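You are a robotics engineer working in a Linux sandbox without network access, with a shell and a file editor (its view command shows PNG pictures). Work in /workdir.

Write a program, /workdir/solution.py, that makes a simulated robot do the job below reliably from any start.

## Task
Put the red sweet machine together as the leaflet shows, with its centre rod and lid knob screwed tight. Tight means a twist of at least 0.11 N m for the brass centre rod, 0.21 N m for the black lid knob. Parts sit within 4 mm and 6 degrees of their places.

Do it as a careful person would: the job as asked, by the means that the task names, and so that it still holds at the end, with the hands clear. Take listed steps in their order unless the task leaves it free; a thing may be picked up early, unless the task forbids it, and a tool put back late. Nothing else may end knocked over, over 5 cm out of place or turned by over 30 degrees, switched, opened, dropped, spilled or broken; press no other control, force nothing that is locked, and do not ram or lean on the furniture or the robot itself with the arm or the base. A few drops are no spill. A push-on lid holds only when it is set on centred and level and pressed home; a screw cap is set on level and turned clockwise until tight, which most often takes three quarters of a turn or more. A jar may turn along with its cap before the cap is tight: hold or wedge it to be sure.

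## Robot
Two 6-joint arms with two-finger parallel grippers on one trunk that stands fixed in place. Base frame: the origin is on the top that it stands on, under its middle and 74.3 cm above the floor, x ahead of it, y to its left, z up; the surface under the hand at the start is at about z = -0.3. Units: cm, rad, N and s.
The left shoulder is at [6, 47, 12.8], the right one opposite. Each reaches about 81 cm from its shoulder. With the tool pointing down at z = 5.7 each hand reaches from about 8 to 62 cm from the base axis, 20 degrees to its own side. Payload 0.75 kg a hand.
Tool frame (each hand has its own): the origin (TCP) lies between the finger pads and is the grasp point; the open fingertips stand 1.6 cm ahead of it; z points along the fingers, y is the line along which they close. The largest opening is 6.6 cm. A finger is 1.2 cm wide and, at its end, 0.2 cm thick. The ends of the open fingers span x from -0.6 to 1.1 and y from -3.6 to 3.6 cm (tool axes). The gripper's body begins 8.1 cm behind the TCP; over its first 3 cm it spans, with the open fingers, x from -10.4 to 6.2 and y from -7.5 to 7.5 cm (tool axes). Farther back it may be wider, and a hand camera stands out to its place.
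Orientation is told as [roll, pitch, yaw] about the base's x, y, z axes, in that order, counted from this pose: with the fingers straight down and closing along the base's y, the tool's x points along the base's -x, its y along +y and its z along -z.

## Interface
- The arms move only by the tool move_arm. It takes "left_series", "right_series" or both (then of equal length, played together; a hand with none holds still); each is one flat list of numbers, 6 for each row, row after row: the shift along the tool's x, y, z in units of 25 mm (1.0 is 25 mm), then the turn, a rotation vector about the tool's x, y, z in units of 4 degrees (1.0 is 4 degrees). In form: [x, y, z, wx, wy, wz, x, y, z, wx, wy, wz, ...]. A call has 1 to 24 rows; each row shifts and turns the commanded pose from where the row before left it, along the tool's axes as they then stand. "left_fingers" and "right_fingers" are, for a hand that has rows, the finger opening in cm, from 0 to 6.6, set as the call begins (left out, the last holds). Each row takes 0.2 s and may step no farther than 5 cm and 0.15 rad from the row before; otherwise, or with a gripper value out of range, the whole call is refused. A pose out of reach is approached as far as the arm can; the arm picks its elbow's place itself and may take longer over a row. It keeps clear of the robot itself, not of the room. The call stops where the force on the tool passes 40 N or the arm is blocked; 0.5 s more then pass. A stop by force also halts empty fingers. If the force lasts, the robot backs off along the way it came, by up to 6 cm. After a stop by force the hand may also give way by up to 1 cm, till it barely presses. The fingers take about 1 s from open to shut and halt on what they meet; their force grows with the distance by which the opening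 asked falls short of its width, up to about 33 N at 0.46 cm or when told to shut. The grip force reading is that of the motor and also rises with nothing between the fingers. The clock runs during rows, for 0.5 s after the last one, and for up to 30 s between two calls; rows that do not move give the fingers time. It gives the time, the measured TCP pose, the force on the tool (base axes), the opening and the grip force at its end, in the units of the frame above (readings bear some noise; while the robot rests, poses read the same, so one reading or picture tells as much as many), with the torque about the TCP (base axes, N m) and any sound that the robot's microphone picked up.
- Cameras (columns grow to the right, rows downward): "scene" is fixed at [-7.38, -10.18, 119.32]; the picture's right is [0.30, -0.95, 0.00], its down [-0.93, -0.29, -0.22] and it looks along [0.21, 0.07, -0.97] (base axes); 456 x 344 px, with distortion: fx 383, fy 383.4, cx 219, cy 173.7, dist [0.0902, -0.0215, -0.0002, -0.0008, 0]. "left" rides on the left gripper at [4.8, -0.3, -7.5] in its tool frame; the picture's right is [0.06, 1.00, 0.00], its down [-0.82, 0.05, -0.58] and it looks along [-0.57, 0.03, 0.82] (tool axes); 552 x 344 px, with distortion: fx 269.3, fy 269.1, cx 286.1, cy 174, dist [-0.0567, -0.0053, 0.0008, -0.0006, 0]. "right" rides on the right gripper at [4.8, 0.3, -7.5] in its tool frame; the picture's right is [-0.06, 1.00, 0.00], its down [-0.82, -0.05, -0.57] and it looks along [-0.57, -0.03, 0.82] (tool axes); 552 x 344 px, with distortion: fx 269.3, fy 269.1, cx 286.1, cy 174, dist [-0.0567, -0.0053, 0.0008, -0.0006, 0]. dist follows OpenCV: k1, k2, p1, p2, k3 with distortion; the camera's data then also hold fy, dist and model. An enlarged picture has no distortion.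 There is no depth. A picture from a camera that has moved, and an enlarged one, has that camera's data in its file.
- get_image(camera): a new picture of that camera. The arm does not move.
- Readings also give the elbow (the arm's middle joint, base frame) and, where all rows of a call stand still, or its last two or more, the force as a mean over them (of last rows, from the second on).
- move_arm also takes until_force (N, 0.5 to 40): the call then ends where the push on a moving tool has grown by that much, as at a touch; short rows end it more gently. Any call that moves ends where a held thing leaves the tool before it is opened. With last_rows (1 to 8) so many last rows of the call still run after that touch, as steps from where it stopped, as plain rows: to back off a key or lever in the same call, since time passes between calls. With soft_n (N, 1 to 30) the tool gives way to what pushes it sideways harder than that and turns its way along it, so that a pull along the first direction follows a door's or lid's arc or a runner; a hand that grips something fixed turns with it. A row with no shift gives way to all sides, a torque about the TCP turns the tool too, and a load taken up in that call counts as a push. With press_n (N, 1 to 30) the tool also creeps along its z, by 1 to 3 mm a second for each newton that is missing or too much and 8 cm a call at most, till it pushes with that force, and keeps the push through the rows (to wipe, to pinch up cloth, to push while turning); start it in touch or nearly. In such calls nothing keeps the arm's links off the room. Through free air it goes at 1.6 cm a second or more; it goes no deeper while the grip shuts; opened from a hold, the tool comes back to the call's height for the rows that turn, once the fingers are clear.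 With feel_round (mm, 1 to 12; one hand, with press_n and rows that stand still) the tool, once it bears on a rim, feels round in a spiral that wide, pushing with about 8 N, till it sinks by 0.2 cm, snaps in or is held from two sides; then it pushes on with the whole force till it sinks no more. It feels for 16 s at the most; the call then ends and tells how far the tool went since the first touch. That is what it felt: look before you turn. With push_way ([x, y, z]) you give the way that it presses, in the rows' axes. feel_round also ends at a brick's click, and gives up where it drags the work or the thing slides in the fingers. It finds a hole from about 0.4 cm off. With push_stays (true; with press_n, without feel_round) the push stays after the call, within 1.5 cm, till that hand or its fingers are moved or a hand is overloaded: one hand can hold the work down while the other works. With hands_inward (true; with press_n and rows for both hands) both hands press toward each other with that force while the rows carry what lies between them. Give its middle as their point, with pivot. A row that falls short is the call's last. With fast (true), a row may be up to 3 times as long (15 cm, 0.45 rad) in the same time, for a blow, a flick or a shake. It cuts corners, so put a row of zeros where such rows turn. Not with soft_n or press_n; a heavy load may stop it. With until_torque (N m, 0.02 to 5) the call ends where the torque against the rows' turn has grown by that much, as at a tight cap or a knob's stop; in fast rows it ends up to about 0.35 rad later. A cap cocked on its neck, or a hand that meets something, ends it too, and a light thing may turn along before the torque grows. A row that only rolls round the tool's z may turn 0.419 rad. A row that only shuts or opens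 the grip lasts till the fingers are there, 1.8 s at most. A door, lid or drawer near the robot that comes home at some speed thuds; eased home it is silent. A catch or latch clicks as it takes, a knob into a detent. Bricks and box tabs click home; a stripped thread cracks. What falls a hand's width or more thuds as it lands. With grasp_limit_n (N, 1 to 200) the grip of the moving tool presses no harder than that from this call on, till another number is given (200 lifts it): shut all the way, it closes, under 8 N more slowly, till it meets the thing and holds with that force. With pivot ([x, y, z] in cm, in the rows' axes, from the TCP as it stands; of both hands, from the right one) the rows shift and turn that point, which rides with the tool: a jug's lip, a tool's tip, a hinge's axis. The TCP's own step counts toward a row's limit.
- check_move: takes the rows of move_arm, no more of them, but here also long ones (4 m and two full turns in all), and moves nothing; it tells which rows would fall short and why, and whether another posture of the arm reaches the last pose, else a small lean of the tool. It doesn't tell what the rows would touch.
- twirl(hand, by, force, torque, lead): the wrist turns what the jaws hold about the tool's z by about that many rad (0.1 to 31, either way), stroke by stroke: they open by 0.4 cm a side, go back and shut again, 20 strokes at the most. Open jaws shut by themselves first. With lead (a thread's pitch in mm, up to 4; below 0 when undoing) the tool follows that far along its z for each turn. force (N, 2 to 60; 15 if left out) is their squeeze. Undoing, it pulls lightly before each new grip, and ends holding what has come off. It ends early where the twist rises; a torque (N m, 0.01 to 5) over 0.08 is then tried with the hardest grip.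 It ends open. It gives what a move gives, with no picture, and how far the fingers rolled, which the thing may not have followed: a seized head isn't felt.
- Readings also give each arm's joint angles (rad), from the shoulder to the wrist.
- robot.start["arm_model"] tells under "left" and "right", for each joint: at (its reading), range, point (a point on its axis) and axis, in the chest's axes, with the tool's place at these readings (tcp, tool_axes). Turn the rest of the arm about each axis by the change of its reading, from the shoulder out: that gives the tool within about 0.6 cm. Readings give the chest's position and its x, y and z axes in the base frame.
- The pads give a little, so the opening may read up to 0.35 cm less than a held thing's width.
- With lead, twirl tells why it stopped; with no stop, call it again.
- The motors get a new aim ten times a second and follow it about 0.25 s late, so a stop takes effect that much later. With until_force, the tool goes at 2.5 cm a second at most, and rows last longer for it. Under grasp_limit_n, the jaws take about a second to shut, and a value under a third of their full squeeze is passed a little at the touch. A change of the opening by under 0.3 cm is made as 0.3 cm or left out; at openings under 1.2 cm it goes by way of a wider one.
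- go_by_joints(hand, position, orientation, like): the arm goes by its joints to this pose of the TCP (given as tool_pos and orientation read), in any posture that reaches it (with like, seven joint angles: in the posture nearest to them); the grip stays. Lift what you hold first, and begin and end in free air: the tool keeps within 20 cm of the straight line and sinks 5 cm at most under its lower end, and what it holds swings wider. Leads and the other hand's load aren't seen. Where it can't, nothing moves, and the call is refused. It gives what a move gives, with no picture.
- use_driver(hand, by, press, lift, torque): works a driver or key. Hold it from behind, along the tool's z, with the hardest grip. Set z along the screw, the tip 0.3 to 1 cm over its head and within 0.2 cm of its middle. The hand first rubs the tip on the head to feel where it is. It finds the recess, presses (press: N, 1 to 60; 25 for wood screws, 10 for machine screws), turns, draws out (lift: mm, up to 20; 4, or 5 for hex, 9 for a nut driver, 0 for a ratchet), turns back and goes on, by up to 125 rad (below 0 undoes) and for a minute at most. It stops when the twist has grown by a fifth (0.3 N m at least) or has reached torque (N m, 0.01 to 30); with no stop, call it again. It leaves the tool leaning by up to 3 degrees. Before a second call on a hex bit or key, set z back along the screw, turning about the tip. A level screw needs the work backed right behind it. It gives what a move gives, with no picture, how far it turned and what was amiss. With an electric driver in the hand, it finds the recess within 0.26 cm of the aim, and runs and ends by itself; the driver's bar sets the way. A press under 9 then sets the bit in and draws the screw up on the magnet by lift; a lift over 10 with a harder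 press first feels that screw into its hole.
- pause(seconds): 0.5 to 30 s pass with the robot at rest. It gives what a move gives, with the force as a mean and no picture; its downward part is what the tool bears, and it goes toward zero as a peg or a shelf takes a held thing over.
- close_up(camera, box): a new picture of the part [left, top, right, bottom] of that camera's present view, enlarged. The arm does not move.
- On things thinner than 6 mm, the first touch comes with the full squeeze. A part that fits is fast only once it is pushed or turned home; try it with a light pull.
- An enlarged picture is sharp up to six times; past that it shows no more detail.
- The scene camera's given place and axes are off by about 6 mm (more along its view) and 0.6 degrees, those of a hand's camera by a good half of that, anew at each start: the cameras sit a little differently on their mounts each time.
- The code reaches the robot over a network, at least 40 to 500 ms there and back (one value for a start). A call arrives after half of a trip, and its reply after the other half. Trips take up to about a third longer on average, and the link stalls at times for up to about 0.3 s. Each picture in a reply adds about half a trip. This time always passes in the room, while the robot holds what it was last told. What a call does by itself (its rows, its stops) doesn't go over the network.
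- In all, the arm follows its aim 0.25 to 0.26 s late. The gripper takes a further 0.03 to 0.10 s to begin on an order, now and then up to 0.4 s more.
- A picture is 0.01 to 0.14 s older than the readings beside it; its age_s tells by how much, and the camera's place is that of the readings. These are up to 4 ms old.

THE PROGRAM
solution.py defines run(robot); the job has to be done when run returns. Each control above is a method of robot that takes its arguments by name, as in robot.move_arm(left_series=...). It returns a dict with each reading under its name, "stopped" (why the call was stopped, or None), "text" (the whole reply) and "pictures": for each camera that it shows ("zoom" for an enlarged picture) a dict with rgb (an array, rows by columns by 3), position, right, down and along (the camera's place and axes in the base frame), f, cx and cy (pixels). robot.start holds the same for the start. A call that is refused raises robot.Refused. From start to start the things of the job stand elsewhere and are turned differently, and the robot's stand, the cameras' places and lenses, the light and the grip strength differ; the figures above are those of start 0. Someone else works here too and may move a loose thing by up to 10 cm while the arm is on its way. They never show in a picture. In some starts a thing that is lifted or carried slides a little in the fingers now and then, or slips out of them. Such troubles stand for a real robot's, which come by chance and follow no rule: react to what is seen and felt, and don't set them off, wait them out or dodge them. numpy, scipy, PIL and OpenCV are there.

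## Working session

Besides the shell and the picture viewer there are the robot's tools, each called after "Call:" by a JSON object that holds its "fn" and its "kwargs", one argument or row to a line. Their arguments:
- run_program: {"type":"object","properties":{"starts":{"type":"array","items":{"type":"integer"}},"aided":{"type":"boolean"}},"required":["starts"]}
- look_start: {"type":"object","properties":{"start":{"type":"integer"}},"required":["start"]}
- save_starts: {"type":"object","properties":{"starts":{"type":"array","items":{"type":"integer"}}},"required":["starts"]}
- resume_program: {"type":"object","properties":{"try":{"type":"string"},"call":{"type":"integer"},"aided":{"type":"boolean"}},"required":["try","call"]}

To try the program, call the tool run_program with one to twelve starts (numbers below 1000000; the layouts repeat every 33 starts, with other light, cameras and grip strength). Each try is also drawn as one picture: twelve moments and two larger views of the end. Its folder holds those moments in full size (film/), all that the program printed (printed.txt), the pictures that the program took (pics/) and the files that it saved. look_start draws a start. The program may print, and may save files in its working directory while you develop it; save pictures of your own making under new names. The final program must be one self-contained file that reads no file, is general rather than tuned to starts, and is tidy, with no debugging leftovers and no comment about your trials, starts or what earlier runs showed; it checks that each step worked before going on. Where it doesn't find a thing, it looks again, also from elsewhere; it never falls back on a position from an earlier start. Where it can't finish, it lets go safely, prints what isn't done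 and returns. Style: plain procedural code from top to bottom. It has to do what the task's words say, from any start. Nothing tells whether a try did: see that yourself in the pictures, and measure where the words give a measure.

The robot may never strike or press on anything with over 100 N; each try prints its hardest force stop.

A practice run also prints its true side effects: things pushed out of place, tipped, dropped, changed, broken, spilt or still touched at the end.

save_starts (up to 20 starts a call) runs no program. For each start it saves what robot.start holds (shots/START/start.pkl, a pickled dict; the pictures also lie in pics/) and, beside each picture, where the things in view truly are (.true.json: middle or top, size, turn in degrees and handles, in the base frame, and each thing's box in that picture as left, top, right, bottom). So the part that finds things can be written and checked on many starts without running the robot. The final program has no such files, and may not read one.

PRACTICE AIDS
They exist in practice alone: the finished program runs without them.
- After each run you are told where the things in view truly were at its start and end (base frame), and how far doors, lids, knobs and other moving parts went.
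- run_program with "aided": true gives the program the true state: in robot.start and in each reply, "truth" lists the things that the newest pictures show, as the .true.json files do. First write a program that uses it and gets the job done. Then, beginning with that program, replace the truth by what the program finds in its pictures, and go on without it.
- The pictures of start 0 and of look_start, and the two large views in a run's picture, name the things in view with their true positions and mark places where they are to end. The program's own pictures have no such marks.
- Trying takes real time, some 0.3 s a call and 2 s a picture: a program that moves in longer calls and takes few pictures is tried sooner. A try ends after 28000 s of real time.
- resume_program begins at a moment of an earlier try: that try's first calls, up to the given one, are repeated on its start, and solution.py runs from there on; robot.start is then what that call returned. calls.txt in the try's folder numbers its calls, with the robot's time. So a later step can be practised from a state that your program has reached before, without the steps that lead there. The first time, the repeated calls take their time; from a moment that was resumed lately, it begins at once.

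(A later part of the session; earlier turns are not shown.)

```bash
cd /workdir/dev && cat s1_geom.py s2_plan.py
```

```text
"""Assemble the sweet machine in the order of its leaflet.

Lengths are in cm and poses are 4 x 4 matrices. The world frame is the base frame with z = 0 on the table.
"""
from functools import cache

import cv2
import numpy as np
from scipy.optimize import least_squares
from scipy.spatial.transform import Rotation

HANDS = ("left", "right")
OTHER = {"left": "right", "right": "left"}
ARM = {}  # per hand: joint readings, joint command, opening, calibration and what it holds
THING = {}  # per thing: its kind and its pose
SCENE = {}  # lens and pose of the fixed camera


# ---------------------------------------------------------------- poses

def rot(vector):
    return cv2.Rodrigues(np.asarray(vector, float))[0]


def rotvec(R):
    return Rotation.from_matrix(R[:3, :3]).as_rotvec()


def frame(p=(0, 0, 0), R=np.eye(3)):
    T = np.eye(4)
    T[:3, :3], T[:3, 3] = R, p
    return T


def shift(x=0.0, y=0.0, z=0.0):
    return frame((x, y, z))


def turn(x=0.0, y=0.0, z=0.0):
    return frame(R=rot((x, y, z)))


def twist(six):
    return frame(six[:3], rot(six[3:6]))


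def inv(T):
    return frame(-T[:3, :3].T @ T[:3, 3], T[:3, :3].T)


def apply(T, points):
    return np.asarray(points, float) @ T[:3, :3].T + T[:3, 3]


def unit(v):
    return v / np.maximum(np.linalg.norm(v, axis=-1, keepdims=True), 1e-9)


def between(A, B, share):
    return frame(A[:3, 3] + share * (B[:3, 3] - A[:3, 3]), A[:3, :3] @ rot(share * rotvec(inv(A) @ B)))


def apart(A, B):
    """Distance and angle between two poses."""
    return np.linalg.norm(A[:3, 3] - B[:3, 3]), np.linalg.norm(rotvec(inv(A) @ B))


def yaw_of(T):
    return np.arctan2(T[1, 0], T[0, 0])


def circle(count):
    return np.arange(count) * 2 * np.pi / count


# ---------------------------------------------------------------- arms

DOWN = frame(R=np.diag([-1.0, 1.0, -1.0]))
UPPER_ARM, FOREARM, WRIST, ELBOW_BEND = 30.585, 30.0, 19.97, 0.196
FINGERTIP, OPEN = 1.6, 6.6
SHOULDER = {"left": shift(6, 47, 12.8), "right": shift(6, -47, 12.8)}
MIRROR = {"left": np.array([-1, 1, 1, -1, 1, -1]), "right": np.ones(6)}
LOWEST = np.array([-2.2, -1.6, 0.30, -2.6, 0.12, -2.9])
HIGHEST = np.array([2.2, 1.10, 2.90, 2.6, 2.08, 2.9])


def chain(q):
    """Tool pose, joint points and joint axes, seen from the shoulder."""
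    waist = rot((0, 0, q[0]))
    elbow = waist @ (np.sin(q[1] + ELBOW_BEND), 0, np.cos(q[1] + ELBOW_BEND)) * UPPER_ARM
    forearm = waist @ rot((0, q[1] + q[2], 0))
    wrist = elbow + forearm[:, 2] * FOREARM
    rolled = forearm @ rot((0, 0, q[3]))
    R = rolled @ rot((0, q[4], 0)) @ rot((0, 0, q[5]))
    points = np.array([(0, 0, 0), (0, 0, 0), elbow, wrist, wrist, wrist])
    axes = np.array([(0, 0, 1), waist[:, 1], waist[:, 1], forearm[:, 2], rolled[:, 1], R[:, 2]])
    return frame(wrist + R[:, 2] * WRIST, R), points, axes


def jacobian(q):
    T, points, axes = chain(q)
    return np.vstack([np.cross(axes, T[:3, 3] - points).T, axes.T])


def set_calibration(hand, values):
    """values: six joint offsets, the error of the camera's mount and the error of the shoulder's place."""
    arm = ARM[hand]
    arm.update(calibration=values, offset=values[:6], eye=arm["mount"] @ twist(values[6:12]),
               base=SHOULDER[hand] @ twist(values[12:]))


def tool(hand, q=None):
    """Where the tool truly is at these joint readings."""
    arm = ARM[hand]
    return arm["base"] @ chain((arm["q"] if q is None else q) + arm["offset"])[0]


def joints(hand, T):
    """The joint readings that put the tool at T, or None if it is out of reach."""
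    T = inv(ARM[hand]["base"]) @ T
    wrist = T[:3, 3] - T[:3, 2] * WRIST
    cosine = (wrist @ wrist - UPPER_ARM ** 2 - FOREARM ** 2) / (2 * UPPER_ARM * FOREARM)
    if abs(cosine) >= 1:
        return None
    bend = np.arccos(cosine)
    lean = np.arctan2(np.hypot(*wrist[:2]), wrist[2]) - np.arctan2(FOREARM * np.sin(bend), UPPER_ARM + FOREARM * cosine)
    waist = np.arctan2(wrist[1], wrist[0])
    M = (rot((0, 0, waist)) @ rot((0, lean + bend, 0))).T @ T[:3, :3]
    q = [waist, lean - ELBOW_BEND, bend + ELBOW_BEND, np.arctan2(M[1, 2], M[0, 2]),
         np.arccos(np.clip(M[2, 2], -1, 1)), np.arctan2(M[2, 1], -M[2, 0])]
    return q - ARM[hand]["offset"]


def reach(hand, T, spare=0.0):
    """Like joints, but only within the joints' ranges."""
    q = joints(hand, T)
    return q if q is not None and (q > LOWEST + spare).all() and (q < HIGHEST - spare).all() else None


# ---------------------------------------------------------------- shapes

def box(half_x, half_y, bottom, top, x=0.0, y=0.0):
    return (x, y, (bottom + top) / 2, half_x, half_y, (top - bottom) / 2, 0)


def cylinder(radius, bottom, top, x=0.0, y=0.0):
    return (x, y, (bottom + top) / 2, radius, radius, (top - bottom) / 2, 1)


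# Each shape stands on its origin. The body's origin is under its spindle, and its front faces -y.
DECK, WELL, SPINDLE_TOP, SOCKET = 10.6, 8.7, 13.7, 5.2
POST_LENGTH, PANE_HEIGHT = 12.8, 10.9
CORNERS = [(1, 1), (-1, 1), (-1, -1), (1, -1)]
SHAPE = {
    "body": [box(7.8, 9.5, 0, 1.2, y=-1.7), box(6.7, 6.7, 1.2, WELL), cylinder(0.36, WELL, SPINDLE_TOP),
             box(6.7, 1.4, WELL, DECK, y=5.3), box(6.7, 1.4, WELL, DECK, y=-5.3),
             box(1.4, 6.7, WELL, DECK, x=5.3), box(1.4, 6.7, WELL, DECK, x=-5.3),
             box(0.28, 0.6, 4.7, 9.45, 3.33, -7.3), box(0.28, 0.6, 4.7, 9.45, -3.33, -7.3),
             box(3.0, 2.0, 1.2, 3.0, y=-8.8)],
    "coin plate": [box(2.95, 0.29, 0, 5.5), box(1.1, 0.9, 1.4, 3.6, y=-1.2), box(2.1, 0.4, 2.1, 3.0, y=-2.5)],
    "wheel": [cylinder(3.75, 0, 0.9), cylinder(1.19, 0.9, 2.4)],
    "stirrer": [cylinder(1.18, 0, 1.4), box(3.18, 0.17, 0, 0.5), box(0.17, 3.18, 0, 0.5)],
    "rod": [cylinder(1.08, 0, 1.5), cylinder(0.68, 1.5, 5.5), cylinder(0.98, 5.5, 8.3), cylinder(0.36, 8.3, 12)],
    "post": [box(0.8, 0.8, 0, POST_LENGTH)],
    "pane": [box(4.75, 0.15, 0, PANE_HEIGHT)],
    "lid": [box(6.6, 6.6, 0.6, 1.2), cylinder(1.75, 1.2, 2.8), box(4.2, 4.2, 0, 0.6)],
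    "knob": [cylinder(1.56, 0, 1.8)],
    "post rack": [box(6, 10, 0, 2)],
    "pane rack": [box(6.2, 10, 0, 2.6)],
    "leaflet": [box(21, 1.25, 0, 3.3 * (i + 1), y=2.4 * i - 8.4) for i in range(8)],
    "room": [cylinder(6.2, 0, 8, -3), cylinder(3.5, 0, 90, -3), box(5, 100, 0, 100, 80)]
            + [cylinder(8, 0, 12, 6, y) for y in (-47, 47)] + [box(17, 11, 0, 1.5, 0, y) for y in (-47, 47)],
}
SHAPE = {kind: np.array(solids, float) for kind, solids in SHAPE.items()}


def pose_of(name):
    for hand, arm in ARM.items():
        if arm["held"] == name:
            return tool(hand) @ arm["grip"]
    return THING[name]["pose"]


def middle_of(kind):
    solids = SHAPE[kind]
    return ((solids[:, :3] - solids[:, 3:6]).min(0) + (solids[:, :3] + solids[:, 3:6]).max(0)) / 2


def distance_to(kind, T, points):
    """Signed distance from each point to a shape at pose T."""
    solids = SHAPE[kind]
    local = apply(inv(T), points)[:, None] - solids[:, :3]
    out = np.abs(local) - solids[:, 3:6]
    is_round = solids[:, 6] > 0
    out[:, is_round, 0] = np.hypot(local[:, is_round, 0], local[:, is_round, 1]) - solids[is_round, 3]
    out[:, is_round, 1] = -99
    return (np.linalg.norm(np.maximum(out, 0), axis=2) + np.minimum(out.max(2), 0)).min(1)


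def skin_of(kind, pitch=1.3):
    """Points spread over the surface of a shape."""
    points = []
    for solid in SHAPE[kind]:
        axes = [np.linspace(-1, 1, int(2 * half / pitch) + 2) for half in solid[3:6]]
        grid = np.stack(np.meshgrid(*axes), -1).reshape(-1, 3)
        grid = grid[np.abs(grid).max(1) == 1]
        if solid[6]:
            grid[:, :2] = unit(grid[:, :2]) * np.abs(grid[:, :2]).max(1, keepdims=True)
        points.append(solid[:3] + grid * solid[3:6])
    return np.vstack(points)


SKIN = {kind: skin_of(kind) for kind in SHAPE if kind not in ("room", "leaflet")}


def finger_section(depth):
    """Half width, inner face and outer face of a shut finger, that far behind its tip."""
    return 0.6 + 2.1 * min(depth / 6.6, 1), 0.08 * depth, 0.2 + 2.45 * min(depth / 5.6, 1)


def gripper_balls():
    """Balls that fill the shut gripper: x, y, z, radius, and the side to which each moves on opening."""
    balls = [(4.8, 0, -7.7, 1.4, 0), (3, 0, -8.4, 0.9, 0), (-9.5, 0, -11.6, 2.9, 0), (-6, 0, -12.6, 2.3, 0),
             (-1, 0, -12.5, 3.8, 0), (-0.5, 0, -16.5, 4.2, 0), (0, 0, -20, 4.2, 0)]
    balls += [(x, y, -8.6, 1.8, 0) for x in (-1.3, 1.0) for y in np.linspace(-6.4, 6.4, 8)]
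    for depth in (0.12, 0.6, 1.2, 1.9, 2.7, 3.6, 4.6, 5.8, 7.2):
        half, inner, outer = finger_section(depth)
        radius = (outer - inner) / 2
        balls += [(x * (half - 0.8 * radius), side * (inner + radius), FINGERTIP - depth, radius, side)
                  for x in (-1, -0.33, 0.33, 1) for side in (-1, 1)]
    return np.array(balls)


GRIPPER = gripper_balls()


def hand_balls(T, width):
    centres = GRIPPER[:, :3] + np.outer(GRIPPER[:, 4], (0, width / 2, 0))
    return apply(T, centres), GRIPPER[:, 3]


def arm_balls(hand, q=None, width=None):
    arm = ARM[hand]
    T, points, _ = chain((arm["q"] if q is None else q) + arm["offset"])
    centres, radii = hand_balls(arm["base"] @ T, arm["width"] if width is None else width)
    shares = np.linspace(0, 1, 8)[:, None]
    links = np.vstack([points[2] * shares[4:], points[2] + (points[3] - points[2]) * shares[1:7]])
    return np.vstack([centres, apply(arm["base"], links)]), np.r_[radii, 4.5, 5, 5.5, 5.5, 5, 4, 3.5, 3.5, 3.5, 3.5]


def free_space(points, ignore=()):
    """Distance from each point to the table and to what stands on it."""
    held = [arm["held"] for arm in ARM.values()]
    nearest = points[:, 2]
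    for name, thing in THING.items():
        if thing["pose"] is not None and name not in ignore and name not in held:
            nearest = np.minimum(nearest, distance_to(thing["kind"], thing["pose"], points))
    return nearest


def load_points(hand, q=None):
    arm = ARM[hand]
    return apply(tool(hand, q) @ arm["grip"], SKIN[THING[arm["held"]]["kind"]]) if arm["held"] else np.zeros((0, 3))


def with_load(hand, q=None, width=None):
    centres, radii = arm_balls(hand, q, width)
    load = load_points(hand, q)
    return np.vstack([centres, load]), np.r_[radii, np.full(len(load), 0.3)]


def gap_between(first, second):
    squares = (first[0] ** 2).sum(1)[:, None] + (second[0] ** 2).sum(1) - 2 * first[0] @ second[0].T
    return (np.sqrt(np.maximum(squares, 0)) - first[1][:, None] - second[1]).min()


def clearance(hand, q, width=None):
    """Smallest gap between the arm with its load and everything else."""
    centres, radii = with_load(hand, q, width)
    return min((free_space(centres) - radii).min(), gap_between((centres, radii), with_load(OTHER[hand])) - 1)


# ---------------------------------------------------------------- where the parts go, and how they are held

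POST_TOP = WELL + POST_LENGTH
THREAD = 0.5  # how far the rod and the knob sink as they are screwed on
ROD_TOP = 24.6

# Per kind, in the leaflet's order: the height of its foot when set in place, how far above that it first meets
# its seat, the number of turns at which it looks alike, and how far above its place the fingers let it go.
SEAT = {
    "coin plate": (5.05, 4.4, 1, 1.8),
    "wheel": (WELL, SPINDLE_TOP - WELL, 3, 0),
    "stirrer": (WELL + 2.4, SPINDLE_TOP - WELL - 2.4, 4, 0),
    "rod": (SPINDLE_TOP - 0.6, 0.6, 24, 0),
    "post": (WELL, DECK - WELL, 4, 0),
    "pane": (DECK, POST_TOP - DECK, 2, 0),
    "lid": (POST_TOP - 0.6, ROD_TOP - POST_TOP + 0.6, 4, 0),
    "knob": (ROD_TOP - 0.6, 0.6, 24, 0),
}
LEANING = shift(z=0.29 * np.sin(0.7)) @ turn(x=0.7)  # the coin plate rests on its lower edge and its handle
HANDED_OVER = ("rod", "post", "pane")  # too unsteady to be stood on the table between two grasps
HOVER = 1.4


def places(kind):
    """The poses, in the body's frame, that parts of this kind have in the finished machine."""
    height = SEAT[kind][0]
    if kind == "post":
        return [shift(x * SOCKET, y * SOCKET, height) for x, y in CORNERS]
    if kind == "pane":
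        return [turn(z=angle) @ shift(0, SOCKET, height) for angle in circle(4)]
    return [shift(0, -7.08 if kind == "coin plate" else 0, height)]


def pinch(point, yaw, tilt, width, cost):
    """A grasp whose fingers bear on the point, a little behind their tips. Its pose is the tool's, seen from the part."""
    pose = frame(point) @ turn(z=yaw) @ turn(y=-np.radians(tilt)) @ DOWN @ shift(z=0.6 - FINGERTIP)
    return dict(pose=pose, width=width, opening=min(width + 1.8, OPEN), tilt=tilt, cost=cost + (tilt / 40) ** 2)


def grasps_of(kind):
    tilts = (0, 8, -8, 16, -16, 25, -25, 35, -35, 45, -45, 55)
    steep = tilts + (-55, 65, -65, 78, -78, 90, -90)
    if kind == "coin plate":
        return [pinch((0, 0, 4.7), yaw + np.pi / 2, tilt, 5.9, 0) for yaw in circle(2) for tilt in tilts]
    if kind == "post":
        return [pinch((0, 0, z), yaw, tilt, 1.6, abs(z - 9.5) / 5) for z in (8, 9.5, 11.3) for yaw in circle(4) for tilt in steep]
    if kind == "pane":
        return [pinch((x, 0, z), yaw, tilt, 0.3, abs(z - 8.6) / 5 + abs(x) / 5) for x in (0, -2, 2) for z in (7, 8.6, 9.8)
                for yaw in circle(2) for tilt in steep]
    if kind == "rod":
        return [pinch((0, 0, 6.5), yaw, tilt, 1.96, 0) for yaw in circle(24) for tilt in steep]
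    height, width = {"wheel": (1.75, 2.36), "stirrer": (0.85, 2.36), "lid": (2.05, 3.5), "knob": (0.9, 3.1)}[kind]
    return [pinch((0, 0, height + min(abs(tilt), 35) / 150), yaw, tilt, width, 0) for yaw in circle(24) for tilt in tilts]


def fits_hand(kind, grasp):
    """Whether nothing but the pads touches the part."""
    centres, radii = hand_balls(grasp["pose"], grasp["width"] + 0.3)
    gaps = distance_to(kind, np.eye(4), centres) - radii
    return gaps.min() > 0.08 and gaps[GRIPPER[:, 4] == 0].min() > 0.5


GRASPS = {kind: [grasp for grasp in grasps_of(kind) if fits_hand(kind, grasp)] for kind in SEAT}


def strain(hand, poses):
    """A cost for running through these tool poses in one posture: infinite if the arm can't."""
    cost, before = 0, None
    for T in poses:
        q = reach(hand, T, 0.02)
        if q is None or (before is not None and np.abs(q - before).max() > 1.2):
            return np.inf
        cost = max(cost, 4 * max(0, 0.65 - q[2]) + 4 * max(0, 0.5 - q[4]) + 3 * max(0, q[4] - 1.95))
        before = q
    return cost


def squeeze(hand, poses, width, name, least=0.25):
    """A cost for the lack of room around the hand at these tool poses: infinite if it would touch."""
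    gap = np.inf
    for T in poses:
        centres, radii = arm_balls(hand, joints(hand, T), width)
        gaps = free_space(centres, (name,)) - radii
        gaps += np.where(radii < 0.3, 0.6 * (gaps >= centres[:, 2] - radii), -0.3 * (radii > 1.3))
        if gaps.min() < least or (centres[:, 2] - radii).min() < 0.1:
            return np.inf
        gap = min(gap, gaps.min())
    return 2 * max(0, 0.8 - gap)


def lift_of(kind):
    return {"pane": 4.0, "post": 3.5}.get(kind, 3.0)


def back_off(kind, grasp):
    """How far the tool draws back along its axis till the fingertips are well clear of the part."""
    points = apply(inv(grasp["pose"]), SKIN[kind])
    return FINGERTIP + 2.0 - points[np.abs(points[:, 0]) < 2.2, 2].min()


def pick_poses(kind, T, grasp):
    at = T @ grasp["pose"]
    away = grasp["away"]
    return [at, at @ shift(z=-away / 2), at @ shift(z=-away), shift(z=lift_of(kind)) @ at]


def place_poses(kind, T, grasp):
    _, entry, _, short = SEAT[kind]
    at = T @ grasp["pose"]
    low = shift(z=short) @ at
    top = max(entry, DECK - T[2, 3]) + HOVER
    return [shift(z=top) @ at, shift(z=(top + short) / 2) @ at, at, low, low @ shift(z=1.2 - grasp["away"])]


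for kind_, grasps_ in GRASPS.items():
    for grasp_ in grasps_:
        grasp_["away"] = back_off(kind_, grasp_)


def ways_to_pick(name, T):
    kind = THING[name]["kind"]
    ways = [(strain(hand, pick_poses(kind, T, grasp)), hand, i) for hand in HANDS for i, grasp in enumerate(GRASPS[kind])]
    return {(hand, i): cost for cost, hand, i in ways if cost < np.inf}


def pick_room(name, T, hand, grasp):
    return squeeze(hand, pick_poses(THING[name]["kind"], T, grasp), grasp["opening"], name)


def ways_to_place(kind, place):
    """(cost, hand, grasp index, goal in the body's frame) for every way within reach, the best first."""
    ways, known = [], {}
    for angle in circle(SEAT[kind][2]):
        goal = place @ turn(z=angle)
        T = THING["body"]["pose"] @ goal
        for hand in HANDS:
            for i, grasp in enumerate(GRASPS[kind]):
                key = (hand, tuple(np.round(T @ grasp["pose"], 2).ravel()))
                if key not in known:
                    known[key] = strain(hand, place_poses(kind, T, grasp)) + grasp["cost"]
                if known[key] < np.inf:
                    ways.append((known[key], hand, i, goal))
    return sorted(ways, key=lambda way: way[0])


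def place_room(name, goal, hand, grasp):
    poses = place_poses(THING[name]["kind"], THING["body"]["pose"] @ goal, grasp)
    return squeeze(hand, [poses[i] for i in (3, 4, 1, 0)], min(grasp["width"] + 0.8, OPEN), name, 0.1)


def cheapest(options, extra_cost, leeway=0.15):
    """Within leeway, the option with the least sum of its own cost (its first item) and a slow, non-negative extra cost."""
    best, least = None, np.inf
    for option in sorted(options, key=lambda option: option[0]):
        if option[0] >= least - leeway:
            break
        cost = option[0] + extra_cost(*option[1:])
        if cost < least:
            best, least = (cost,) + tuple(option[1:]), cost
    return best


def plan_direct(name, T, ways):
    """The best (cost, hand, grasp index, goal) that takes the part from T to its place in one grasp."""
    grasps = GRASPS[THING[name]["kind"]]
    picks, rooms = ways_to_pick(name, T), {}

    def room(hand, i, goal):
        if (hand, i) not in rooms:
            rooms[hand, i] = pick_room(name, T, hand, grasps[i])
        return rooms[hand, i] + place_room(name, goal, hand, grasps[i]) if rooms[hand, i] < np.inf else np.inf

    return cheapest([(cost + picks[hand, i], hand, i, goal) for cost, hand, i, goal in ways if (hand, i) in picks], room)


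def free_spots(name):
    """Resting poses on clear parts of the table."""
    spots = lattice(18, 36, 0, 6) + (26, 0, 0)
    room = np.min([distance_to(thing["kind"], thing["pose"], spots + (0, 0, 1)) for other, thing in THING.items()
                   if other != name and thing["pose"] is not None], axis=0)
    kind = THING[name]["kind"]
    rest = {"coin plate": shift(y=2) @ LEANING, "pane": shift(0, 5.5, 0.15) @ turn(x=np.pi / 2)}.get(kind, np.eye(4))
    size = np.linalg.norm(apply(rest, SKIN[kind])[:, :2], axis=1).max()
    return [frame(spot) @ turn(z=yaw) @ rest for spot in spots[room > size + 2] for yaw in circle(8)]


def meeting_poses():
    """Poses in the air, beside the machine, at which a part may change hands."""
    body = THING["body"]["pose"][:3, 3]
    return [frame(spot) @ turn(z=yaw) @ turn(y=lean) @ shift(z=-8) for spot in lattice(8, 20, 0, 8) + (27, 0, 27)
            if np.hypot(*(spot - body)[:2]) > 14 for yaw in circle(12) for lean in (0, -0.6, 0.6)]


def hands_agree(giving, taking):
    """Whether two hands can hold a part by these grasps, and come and go, without meeting."""
    return all(gap_between(hand_balls(giving["pose"] @ shift(z=-first), giving["opening"]),
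                           hand_balls(taking["pose"] @ shift(z=-second), taking["opening"])) > 0.8
               for first, second in ((0, 0), (3, 0), (0, 3)))


def plan_two_grasps(name, T, ways):
    """The best (hand, grasp index, pose between, hand, grasp index, goal) by way of the table or the other hand."""
    kind = THING[name]["kind"]
    grasps, in_air = GRASPS[kind], kind in HANDED_OVER
    stops = meeting_poses() if in_air else free_spots(name)
    picks, chosen = ways_to_pick(name, T), {}

    @cache
    def room_to_pick(hand, i):
        return pick_room(name, T, hand, grasps[i])

    @cache
    def room_to_place(way):
        return place_room(name, ways[way][3], ways[way][1], grasps[ways[way][2]])

    @cache
    def strains(hand, i):
        return np.array([strain(hand, pick_poses(kind, stop, grasps[i])) for stop in stops])

    def room_between(stop, hand, i, second, j):
        cost = sum(squeeze(h, pick_poses(kind, stop, grasps[k]), grasps[k]["opening"], name, 2.5 if in_air else 0.6)
                   for h, k in ((hand, i), (second, j)))
        if in_air and cost < np.inf:
            arms = [arm_balls(h, joints(h, stop @ grasps[k]["pose"]), grasps[k]["opening"]) for h, k in ((hand, i), (second, j))]
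            if gap_between(*arms) < 0.7 or free_space(apply(stop, SKIN[kind]), (name,)).min() < 3:
                return np.inf
        return cost

    def extra_cost(hand, i, way):
        _, second, j, _ = ways[way]
        cost = room_to_pick(hand, i) + room_to_place(way)
        if cost == np.inf or (in_air and not hands_agree(grasps[i], grasps[j])):
            return np.inf
        chosen[hand, i, way] = best = cheapest([(both, stop, hand, i, second, j) for both, stop in
                                                zip(strains(hand, i) + strains(second, j), stops) if both < np.inf], room_between, 0.5)
        return cost + best[0] if best else np.inf

    best = cheapest([(cost + grasps[i]["cost"] + way[0], hand, i, k) for (hand, i), cost in picks.items()
                     for k, way in enumerate(ways) if way[1] != hand or not in_air], extra_cost, 0.8)
    return best and (best[1], best[2], chosen[best[1:]][1]) + ways[best[3]][1:]
```

```bash
cd /workdir/dev && cat s3_motion.py s4_vision.py
```

```text
# ---------------------------------------------------------------- moving

class Trouble(Exception):
    """A step did not work out."""


PARKED = np.array([0, -0.55, 1.55, 0, 1.95, 0])


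def take_readings(reply):
    """Joint readings are coarse; the finer reading of the TCP sharpens them."""
    for hand, arm in ARM.items():
        if hand + "_tool_pos" in reply:
            q = np.delete(reply[hand + "_joint angles"], 2) * MIRROR[hand]
            J = jacobian(q)[:3]
            miss = reply[hand + "_tool_pos"] - (SHOULDER[hand] @ chain(q)[0])[:3, 3]
            arm["q"] = q + J.T @ np.linalg.solve(J @ J.T + 150 * np.eye(3), miss)
            arm["width"] = reply[hand + "_grip_width"]
    return reply


def sag(q):
    """How far each joint gives way to the arm's weight."""
    T, points, _ = chain(q)
    return np.array([0, np.hypot(*(points[2] + points[3] + T[:3, 3])[:2]) / 7800, 0.009, 0, 0.001, 0])


def friction(q):
    """How far each joint trails its command while it moves."""
    return np.array([0.0024, 0.001 + 0.6 * sag(q)[1], 0.0055, 0.0015, 0.0015, 0.003])


def anchor(robot, hand):
    """Make the commanded pose known by sending the arm to where it stands."""
    arm = ARM[hand]
    command = arm["q"] - sag(arm["q"])
    T = SHOULDER[hand] @ chain(command)[0]
    take_readings(robot.go_by_joints(hand=hand, position=T[:3, 3].tolist(),
                                     orientation=Rotation.from_matrix((T @ DOWN)[:3, :3]).as_euler("xyz").tolist(),
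                                     like=np.insert(command * MIRROR[hand], 2, 0).tolist()))
    arm.update(command=command, anchored=True)


def play(robot, hand, commands, **options):
    """Send joint commands as rows of tool steps."""
    arm = ARM[hand]
    for first in range(0, len(commands), 24):
        rows = []
        for command in commands[first:first + 24]:
            step = inv(chain(arm["command"])[0]) @ chain(command)[0]
            rows += (step[:3, 3] / 2.5).tolist() + (np.degrees(rotvec(step)) / 4).tolist()
            arm["command"] = command
        try:
            reply = take_readings(robot.move_arm(**{hand + "_series": rows}, **options))
        except robot.Refused as refusal:
            reply = {"stopped": refusal}
        if reply["stopped"]:
            arm.update(command=arm["q"], anchored=False)
            if "until_torque" in options:
                break
            raise Trouble(f"the {hand} arm stopped: {reply['stopped']}")
    return reply


def follow(robot, hand, path, learn=True, **options):
    """Run through joint readings, leading each joint by what it loses to weight and friction."""
    arm = ARM[hand]
    if not arm["anchored"]:
        anchor(robot, hand)
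    turning_point, used, commands = arm["q"], np.zeros(6, bool), []
    for q in path:
        moved = np.abs(q - turning_point) > 0.0008
        arm["way"] = np.where(moved, np.sign(q - turning_point), arm["way"])
        turning_point, used = np.where(moved, q, turning_point), used | moved
        commands.append(q - sag(q) + arm["way"] * friction(q) + arm["trim"])
    reply = play(robot, hand, commands, **options)
    if learn:
        arm["trim"] = np.clip(arm["trim"] + 0.4 * used * (path[-1] - arm["q"]), -0.015, 0.015)
    return reply


def line(hand, A, B, pace):
    distance, angle = apart(A, B)
    count = int(max(distance / pace, angle / min(0.12, 0.1 * pace))) + 1
    path = [joints(hand, between(A, B, (i + 1) / count)) for i in range(count)]
    if any(q is None for q in path) or np.abs(np.diff([joints(hand, A)] + path, axis=0)).max() > 1:
        raise Trouble(f"a straight move of the {hand} hand is out of reach")
    return path


def glide(robot, hand, *poses, pace=1.0, **options):
    """Move the tool along straight lines, by at most pace per row."""
    stops = (tool(hand),) + poses
    return follow(robot, hand, [q for A, B in zip(stops, poses) for q in line(hand, A, B, pace)], **options)


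def nudge(robot, hand, step):
    """Shift the command without turning it. A tiny roll to and fro makes the arm take up even the smallest step."""
    now = tool(hand, ARM[hand]["command"])
    commands = line(hand, now, frame(step) @ now, 0.3)
    return play(robot, hand, commands + [commands[-1] + (0, 0, 0, 0, 0, 0.0014), commands[-1]])


def settle(robot, hand, T, within=0.1):
    """Bring the fingertips closely to their place."""
    for _ in range(5):
        miss = apply(T, (0, 0, 1)) - apply(tool(hand), (0, 0, 1))
        if np.abs(miss).max() < within:
            return
        nudge(robot, hand, miss * (0.6, 0.6, 0.9))


def set_fingers(robot, hand, width, rows=3, **options):
    return play(robot, hand, [ARM[hand]["command"]] * rows, **{hand + "_fingers": float(min(width, OPEN))}, **options)


def joint_steps(a, b, pace):
    """Postures on the straight way from a to b, such that nothing moves much farther than pace between them."""
    probes = [chain(a + (b - a) * share)[0] for share in np.linspace(0, 1, 5)]
    length = 4 * max(max(distance, 28 * angle) for distance, angle in map(apart, probes, probes[1:]))
    count = int(max(length, 15 * np.abs(b - a).max()) / pace) + 1
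    return [a + (b - a) * (i + 1) / count for i in range(count)]


def route(hand, goal):
    """Postures that lead to the goal clear of everything."""
    start = ARM[hand]["q"]
    ends = [(tool(hand, q), clearance(hand, q) - 0.15) for q in (start, goal)]
    checked = {}

    def is_free(q):
        T = tool(hand, q)
        return clearance(hand, q) >= min(2.5, *(gap + 0.2 * max(0, apart(T, end)[0] - 3) for end, gap in ends))

    def is_open(a, b):
        key = a.tobytes() + b.tobytes()
        if key not in checked:
            steps = joint_steps(a, b, 2.0)
            checked[key] = all(map(is_free, steps[::-4] + steps))
        return checked[key]

    def exits(q):
        T = tool(hand, q)
        moved = [joints(hand, pose) for pose in (shift(z=3) @ T, shift(z=7) @ T, shift(z=14) @ T, T @ shift(z=-6))]
        raised = [q - (0, angle, 0, 0, -angle, 0) for angle in (0.15, 0.35)]
        inside = [np.clip(p, LOWEST, HIGHEST) for p in moved + raised if p is not None]
        return [p for p in inside if np.abs(p - q).max() < 1 and is_open(q, p)]

    if is_open(start, goal):
        return [goal]
    outs, ins = [[]] + [[q] for q in exits(start)], [[]] + [[q] for q in exits(goal)]
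    random = np.random.default_rng(0)
    middles = [[]]
    for _ in range(30):
        q = start + (goal - start) * random.uniform(0, 1, 6)
        q[:3] += random.uniform((-0.4, -0.8, -0.5), (0.4, 0, 0.5))
        middles.append([np.clip(q, LOWEST, HIGHEST)])
    paths = [[start] + out + middle + back + [goal] for out in outs for middle in middles for back in ins]
    for path in sorted(paths, key=lambda p: np.linalg.norm(np.diff(p, axis=0) * (3, 3, 2, 1, 1, 1), axis=1).sum()):
        if all(map(is_open, path, path[1:])):
            return path[1:]
    raise Trouble(f"no clear way for the {hand} arm")


def travel(robot, hand, goal):
    """Go to a posture through free air."""
    arm = ARM[hand]
    if goal is None:
        raise Trouble(f"a pose is out of the {hand} arm's reach")
    if np.abs(goal - arm["q"]).max() > 0.02:
        stops = [arm["q"]] + route(hand, goal)
        path = []
        for a, b in zip(stops, stops[1:]):
            steps = joint_steps(a, b, 3.0 if arm["held"] else 3.4)
            path += [(2 * a + steps[0]) / 3] + steps[:-1] + [(2 * b + ([a] + steps)[-2]) / 3, b]
        follow(robot, hand, path)


# ---------------------------------------------------------------- pictures, and fitting shapes to their edges

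def camera_pose(picture):
    axes = np.array([picture["right"], picture["down"], picture["along"]]).T
    return frame(picture["position"], Rotation.from_matrix(axes).as_matrix())


def lens_of(picture):
    return dict(focal=np.array([picture["f"], picture.get("fy", picture["f"])]), centre=np.array([picture["cx"], picture["cy"]]),
                dist=np.array(picture.get("dist", np.zeros(5)), float), size=np.array(picture["rgb"].shape[1::-1]))


def sight(camera, q=None):
    """A camera's lens, its pose and the arms that may block it, now or with its arm in posture q."""
    balls = [arm_balls(hand, q if hand == camera else None) for hand in HANDS]
    centres, radii = np.vstack([b[0] for b in balls]), np.concatenate([b[1] for b in balls])
    pose = SCENE["pose"] if camera == "scene" else tool(camera, q) @ ARM[camera]["eye"]
    beyond = np.linalg.norm(centres - pose[:3, 3], axis=1) > radii + 1.5
    lens = SCENE["lens"] if camera == "scene" else ARM[camera]["lens"]
    return dict(lens, camera=camera, pose=pose, blocks=(centres[beyond], radii[beyond] + 0.2))


def make_view(camera, picture):
    tone = cv2.GaussianBlur(16 * np.sqrt(picture["rgb"].astype(np.float32) + 4), (0, 0), 0.8)
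    return dict(sight(camera), **lens_of(picture), tone=tone)


def project(view, points):
    local = apply(inv(view["pose"]), points)
    flat = local[..., :2] / np.maximum(local[..., 2:], 1e-3)
    if view["dist"].any():
        k1, k2, p1, p2, _ = view["dist"]
        square = np.minimum((flat ** 2).sum(-1, keepdims=True), 2.5)
        flat = flat * (1 + k1 * square + k2 * square ** 2 + 2 * np.clip(flat, -2, 2) @ [[p2], [p1]]) + square * (p2, p1)
    return flat * view["focal"] + view["centre"]


def photograph(robot, camera, points=None, margin=1.0):
    """A picture, enlarged on these points if any are given."""
    if points is None:
        return make_view(camera, take_readings(robot.get_image(camera=camera))["pictures"][camera])
    whole = sight(camera)
    pixels = project(whole, points)
    inside = in_picture(whole, pixels)
    if not inside.any():
        return photograph(robot, camera)
    rim = margin * whole["focal"] / np.linalg.norm(points[inside] - whole["pose"][:3, 3], axis=1).mean()
    low, high = pixels[inside].min(0) - rim, pixels[inside].max(0) + rim
    half = np.maximum((high - low) / 2, whole["size"] / 12)
    corners = np.clip([(low + high) / 2 - half, (low + high) / 2 + half], 0, whole["size"])
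    reply = robot.close_up(camera=camera, box=[int(value) for value in corners.ravel()])
    return make_view(camera, take_readings(reply)["pictures"]["zoom"])


def in_picture(view, pixels):
    return ((pixels > 3) & (pixels < view["size"] - 4)).all(-1)


def stroke(a, b, pitch=0.5):
    """Edge samples along a line: rows of point and direction."""
    a, b = np.array(a, float), np.array(b, float)
    count = int(np.linalg.norm(b - a) / pitch) + 2
    return np.hstack([a + (b - a) * (np.arange(count)[:, None] + 0.75) / (count + 0.5), np.tile(unit(b - a), (count, 1))])


def outline(corners, z, pitch=0.5):
    return np.vstack([stroke((*corners[i - 1], z), (*corners[i], z), pitch) for i in range(len(corners))])


def rectangle(half_x, half_y, z, x=0.0, y=0.0, pitch=0.5):
    return outline([(x + i * half_x, y + j * half_y) for i, j in CORNERS], z, pitch)


def uprights(corners, bottom, top, pitch=0.5):
    return np.vstack([stroke((x, y, bottom), (x, y, top), pitch) for x, y in corners])


def cage(half_x, half_y, bottom, top, pitch=0.5):
    return np.vstack([rectangle(half_x, half_y, bottom, pitch=pitch), rectangle(half_x, half_y, top, pitch=pitch),
                      uprights(np.multiply(CORNERS, (half_x, half_y)), bottom, top, pitch)])


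def ring(radius, z, x=0.0, y=0.0):
    a = circle(int(16 + 10 * radius))
    return np.c_[x + radius * np.cos(a), y + radius * np.sin(a), z + 0 * a, -np.sin(a), np.cos(a), 0 * a]


def moved_edges(T, edges):
    return np.hstack([apply(T, edges[:, :3]), edges[:, 3:] @ T[:3, :3].T])


def all_round(edges, count):
    return np.vstack([moved_edges(turn(z=angle), edges) for angle in circle(count)])


POST_PROFILE = [apply(turn(z=angle), (x, y, 0))[:2] for angle in circle(4)
                for x, y in ((0.8, -0.25), (0.4, -0.25), (0.4, 0.25), (0.8, 0.25), (0.8, 0.8))]
EDGES = {
    "body": [rectangle(6.7, 6.7, DECK, pitch=0.8), rectangle(3.9, 3.9, DECK, pitch=0.7), ring(0.3, SPINDLE_TOP),
             all_round(rectangle(0.83, 0.83, DECK, SOCKET, SOCKET), 4), uprights(np.multiply(CORNERS, 6.7), 2, DECK, 1)],
    "coin plate": [cage(2.95, 0.29, 0, 5.5, 0.4)],
    "wheel": [ring(3.75, 0.9), ring(3.75, 0), ring(1.19, 2.4), ring(0.5, 2.4), all_round(ring(1.0, 0.9, 2.4), 3)],
    "stirrer": [ring(1.18, 1.4), ring(0.5, 1.4), ring(1.18, 0)] + [all_round(rectangle(1.0, 0.17, z, 2.18, pitch=0.3), 4) for z in (0, 0.5)],
    "rod": [ring(1.08, 0), ring(1.08, 1.5), ring(0.98, 5.5), ring(0.98, 8.3), ring(0.3, 12)],
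    "post": [outline(POST_PROFILE, POST_LENGTH), outline(POST_PROFILE, 0), uprights(np.multiply(CORNERS, 0.8), 0, POST_LENGTH)],
    "pane": [cage(4.75, 0.15, 0, PANE_HEIGHT)],
    "lid": [rectangle(6.6, 6.6, 1.2, pitch=0.7), rectangle(6.6, 6.6, 0.6, pitch=0.7), ring(1.75, 2.8), ring(0.68, 2.8)],
    "knob": [ring(1.56, 1.75), ring(1.56, 0.05)],
    "post rack": [cage(6, 10, 0, 2, 1)],
    "pane rack": [cage(6.2, 10, 0, 2.6, 1)],
}
EDGES = {kind: np.vstack(edges) for kind, edges in EDGES.items()}


def hidden_by(kind, T, points, eye, grow):
    """Which points a shape, grown by that much, hides from the eye."""
    solids, back = SHAPE[kind], inv(T)
    origin = apply(back, eye) - solids[:, :3]
    ray = ((points - eye) @ back[:3, :3].T)[:, None] + 1e-9
    half = solids[:, 3:6] + grow
    first, second = (-half - origin) / ray, (half - origin) / ray
    enter, leave = np.minimum(first, second).max(2), np.maximum(first, second).min(2)
    a, b = (ray[..., :2] ** 2).sum(2), (ray[..., :2] * origin[:, :2]).sum(2)
    spread = np.sqrt(np.maximum(b * b - a * ((origin[:, :2] ** 2).sum(1) - half[:, 0] ** 2), 0))
    enter = np.where(solids[:, 6], np.maximum(enter, (-b - spread) / a), enter)
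    leave = np.where(solids[:, 6], np.minimum(leave, (-b + spread) / a), leave)
    return (np.maximum(enter, 0) < np.minimum(leave, 1)).any(1)


def in_sight(view, points, ignore=()):
    """Which points lie in the picture with no arm or opaque thing in front of them."""
    eye = view["pose"][:3, 3]
    centres, radii = view["blocks"]
    along = unit(points - eye) @ (centres - eye).T
    near = ((centres - eye) ** 2).sum(1) - along ** 2 < radii ** 2
    seen = ~(near & (along > 0) & (along < np.linalg.norm(points - eye, axis=1)[:, None] + 0.2)).any(1)
    seen &= in_picture(view, project(view, points))
    for name, thing in THING.items():
        if name not in ignore and thing["kind"] != "pane" and thing["pose"] is not None:
            seen[seen] = ~hidden_by(thing["kind"], pose_of(name), points[seen], eye, 0.05)
    return seen


def facing_edges(kind, T, eye):
    """The edges and contours of a shape at pose T that the shape itself doesn't hide from the eye."""
    edges, local = [EDGES[kind]], apply(inv(T), eye)
    for x, y, z, radius, _, half, is_round in SHAPE[kind]:
        distance = np.hypot(local[0] - x, local[1] - y)
        if is_round and distance > radius:
            angles = np.arctan2(local[1] - y, local[0] - x) + np.array([-1, 1]) * np.arccos(radius / distance)
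            edges.append(uprights(np.c_[x + radius * np.cos(angles), y + radius * np.sin(angles)], z - half, z + half, 0.4))
    edges = moved_edges(T, np.vstack(edges))
    across = np.abs((unit(edges[:, :3] - eye) * edges[:, 3:]).sum(1)) < 0.99
    return edges[across & ~hidden_by(kind, T, edges[:, :3], eye, -0.01)]


def visible_edges(view, name, T):
    """Points, pixels and picture normals of the edges of a thing at pose T that this view shows."""
    edges = facing_edges(THING[name]["kind"], T, view["pose"][:3, 3])
    edges = edges[in_sight(view, edges[:, :3], (name,))]
    pixels = project(view, edges[:, :3])
    along = unit(project(view, edges[:, :3] + 0.01 * edges[:, 3:]) - pixels)
    return edges[:, :3], pixels, along[:, ::-1] * (-1, 1)


def pixels_per_cm(view, point):
    return view["focal"][0] / max(apply(inv(view["pose"]), point)[2], 3)


def nearest_edges(view, pixels, normals, span):
    """Along each normal: the offset of the likeliest edge within span pixels, and whether there is one."""
    offsets = np.arange(-span - 1, span + 1.01, 0.5)
    grid = (pixels[:, None] + normals[:, None] * offsets[:, None]).astype(np.float32)
    profile = cv2.remap(view["tone"], grid[..., 0], grid[..., 1], cv2.INTER_LINEAR, borderMode=cv2.BORDER_REPLICATE)
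    slope = np.linalg.norm(profile[:, 2:] - profile[:, :-2], axis=2)
    before, here, after, offsets = slope[:, :-2], slope[:, 1:-1], slope[:, 2:], offsets[2:-2]
    merit = np.minimum(here, 10 + 0.1 * here) * np.exp(-0.85 * (offsets / span) ** 2)
    merit *= (here >= before) & (here > after) & (here > 3)
    best = (np.arange(len(pixels)), merit.argmax(1))
    fine = (after - before)[best] / np.maximum((2 * here - before - after)[best], 1e-6)
    return offsets[best[1]] + 0.25 * np.clip(fine, -1, 1), merit[best] > 0


def refine(name, T, views, spread, about=None, span=0.4):
    """Fit a thing's pose to the edges in the views.

    spread: how far it may plausibly shift and turn, in the frame about (by default level, at its middle).
    Returns the pose, the share and the number of its visible edge samples that fit, and the fit's information matrix.
    """
    centre = apply(T, middle_of(THING[name]["kind"]))
    about = frame(centre) if about is None else about
    prior = np.diag(1 / np.maximum(spread, 1e-5) ** 2)
    change, start = np.zeros(6), inv(about) @ T
    for width in span * np.array([1, 0.7, 0.45, 0.3, 0.2, 0.15]):
        rows, misses, scales, total = [np.zeros((0, 6))], [[]], [[]], 0
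        for view in views:
            points, pixels, normals = visible_edges(view, name, T)
            if len(points):
                search = max(width * pixels_per_cm(view, centre), 2.5)
                offsets, found = nearest_edges(view, pixels, normals, search)
                local = apply(inv(view["pose"]), points)
                pull = np.c_[normals, -(normals * local[:, :2]).sum(1) / local[:, 2]] * view["focal"][0] / local[:, 2:]
                pull = pull @ (inv(about) @ view["pose"])[:3, :3].T
                rows.append(np.c_[pull, np.cross(apply(inv(about), points) - change[:3], pull)][found])
                misses.append(offsets[found])
                scales.append(np.full(found.sum(), max(search / 4, 0.02 * pixels_per_cm(view, centre))))
                total += len(points)
        rows, misses, scales = np.vstack(rows), np.concatenate(misses), np.concatenate(scales)
        step = np.zeros(6)
        for blur in (2, 1.5, 1, 1, 1):
            weights = 0.3 / ((blur * scales) ** 2 + (misses - rows @ step) ** 2)
            information = rows.T @ (rows * weights[:, None])
            step = np.linalg.solve(information + prior, rows.T @ (weights * misses) - prior @ change)
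        change += step
        T = about @ twist(change) @ start
    count = int((np.abs(misses - rows @ step) < 1.6 * scales).sum())
    return dict(pose=T, share=count / max(total, 1), count=count, information=information)


def edge_maps(view, radius):
    """For eight directions: how clearly an edge passes within radius pixels, less the clutter around."""
    radius = int(np.clip(round(radius), 1, 12))
    if ("maps", radius) not in view:
        tone = view["tone"] if radius < 3 else cv2.GaussianBlur(view["tone"], (0, 0), 1.0)
        dx, dy = cv2.Sobel(tone, -1, 1, 0, scale=1 / 8), cv2.Sobel(tone, -1, 0, 1, scale=1 / 8)
        slopes = [np.linalg.norm(dx * float(np.cos(a)) + dy * float(np.sin(a)), axis=2) for a in circle(16)[:8]]
        disc = cv2.getStructuringElement(cv2.MORPH_ELLIPSE, (2 * radius - 1,) * 2)
        maps = []
        for i in range(8):
            clear = np.maximum(slopes[i] - slopes[i - 4] - 0.7, 0)
            near = cv2.GaussianBlur(cv2.dilate(clear / (clear + 3), disc), (0, 0), 0.5 * radius)
            maps.append(near - 0.7 * cv2.blur(near, (8 * radius + 5,) * 2))
        view["maps", radius] = np.array(maps)
    return view["maps", radius]


def lattice(x, y, z, pitch):
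    axes = [pitch * np.arange(-round(half / pitch), round(half / pitch) + 1) for half in (x, y, z)]
    return np.stack(np.meshgrid(*axes), -1).reshape(-1, 3)


def match(name, poses, shifts, views, pitch):
    """Of these poses, each tried with all shifts: the one whose edges the views show best, and its score."""
    best = (-1, poses[0])
    for T in poses:
        score, count = np.zeros(len(shifts)), 15
        for view in views:
            points, _, normals = visible_edges(view, name, T)
            if len(points):
                maps = edge_maps(view, 0.5 * pitch * pixels_per_cm(view, poses[0][:3, 3]))
                ways = np.round(np.arctan2(normals[:, 1], normals[:, 0]) * 8 / np.pi).astype(int) % 8
                pixels = np.clip(project(view, points + shifts[:, None]) + 0.5, 0, view["size"] - 1).astype(int)
                score += (maps[ways, pixels[..., 1], pixels[..., 0]] * in_picture(view, pixels)).sum(1)
                count += len(points)
        if score.max() / count > best[0]:
            best = (score.max() / count, frame(shifts[score.argmax()]) @ T)
    return best


def viewpoints(hand, target, distances, count=1500):
    """Postures in which the hand's camera has the target in the part of its picture that the fingers leave free."""
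    random, eye, found = np.random.default_rng(1), ARM[hand]["eye"], []
    for _ in range(count):
        yaw, tilt, roll, right, down = random.uniform((-np.pi, -1.3, -0.4, -0.5, -0.38), (np.pi, 0.4, 0.4, 0.5, -0.27))
        T = turn(z=yaw) @ turn(y=tilt) @ turn(x=roll) @ DOWN
        way = (T @ eye)[:3, :3] @ unit(np.array([right, down, 1])) * random.uniform(*distances)
        q = reach(hand, frame(target - way - (T @ eye)[:3, 3]) @ T, 0.05)
        if q is not None and q[4] > 0.4 and abs(q[3]) < 1.7:
            found.append((q, -way))
    return found


def go_and_see(robot, hand, points, distances, preference, ignore=(), is_allowed=None):
    """Bring the hand's camera to where it sees the points. preference rates the vector from them to the camera."""
    def blocked(q):
        if clearance(hand, q) < 3 or (is_allowed and not is_allowed(q)):
            return np.inf
        return 4 * (1 - in_sight(sight(hand, q), points, ignore).mean())

    options = [(preference(way) + 0.08 * np.abs(q - ARM[hand]["q"]).max(), q)
               for q, way in viewpoints(hand, points.mean(0), distances)]
    best = cheapest(options, blocked)
    if best is None:
        raise Trouble(f"the {hand} camera finds no place to look from")
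    travel(robot, hand, best[1])
```

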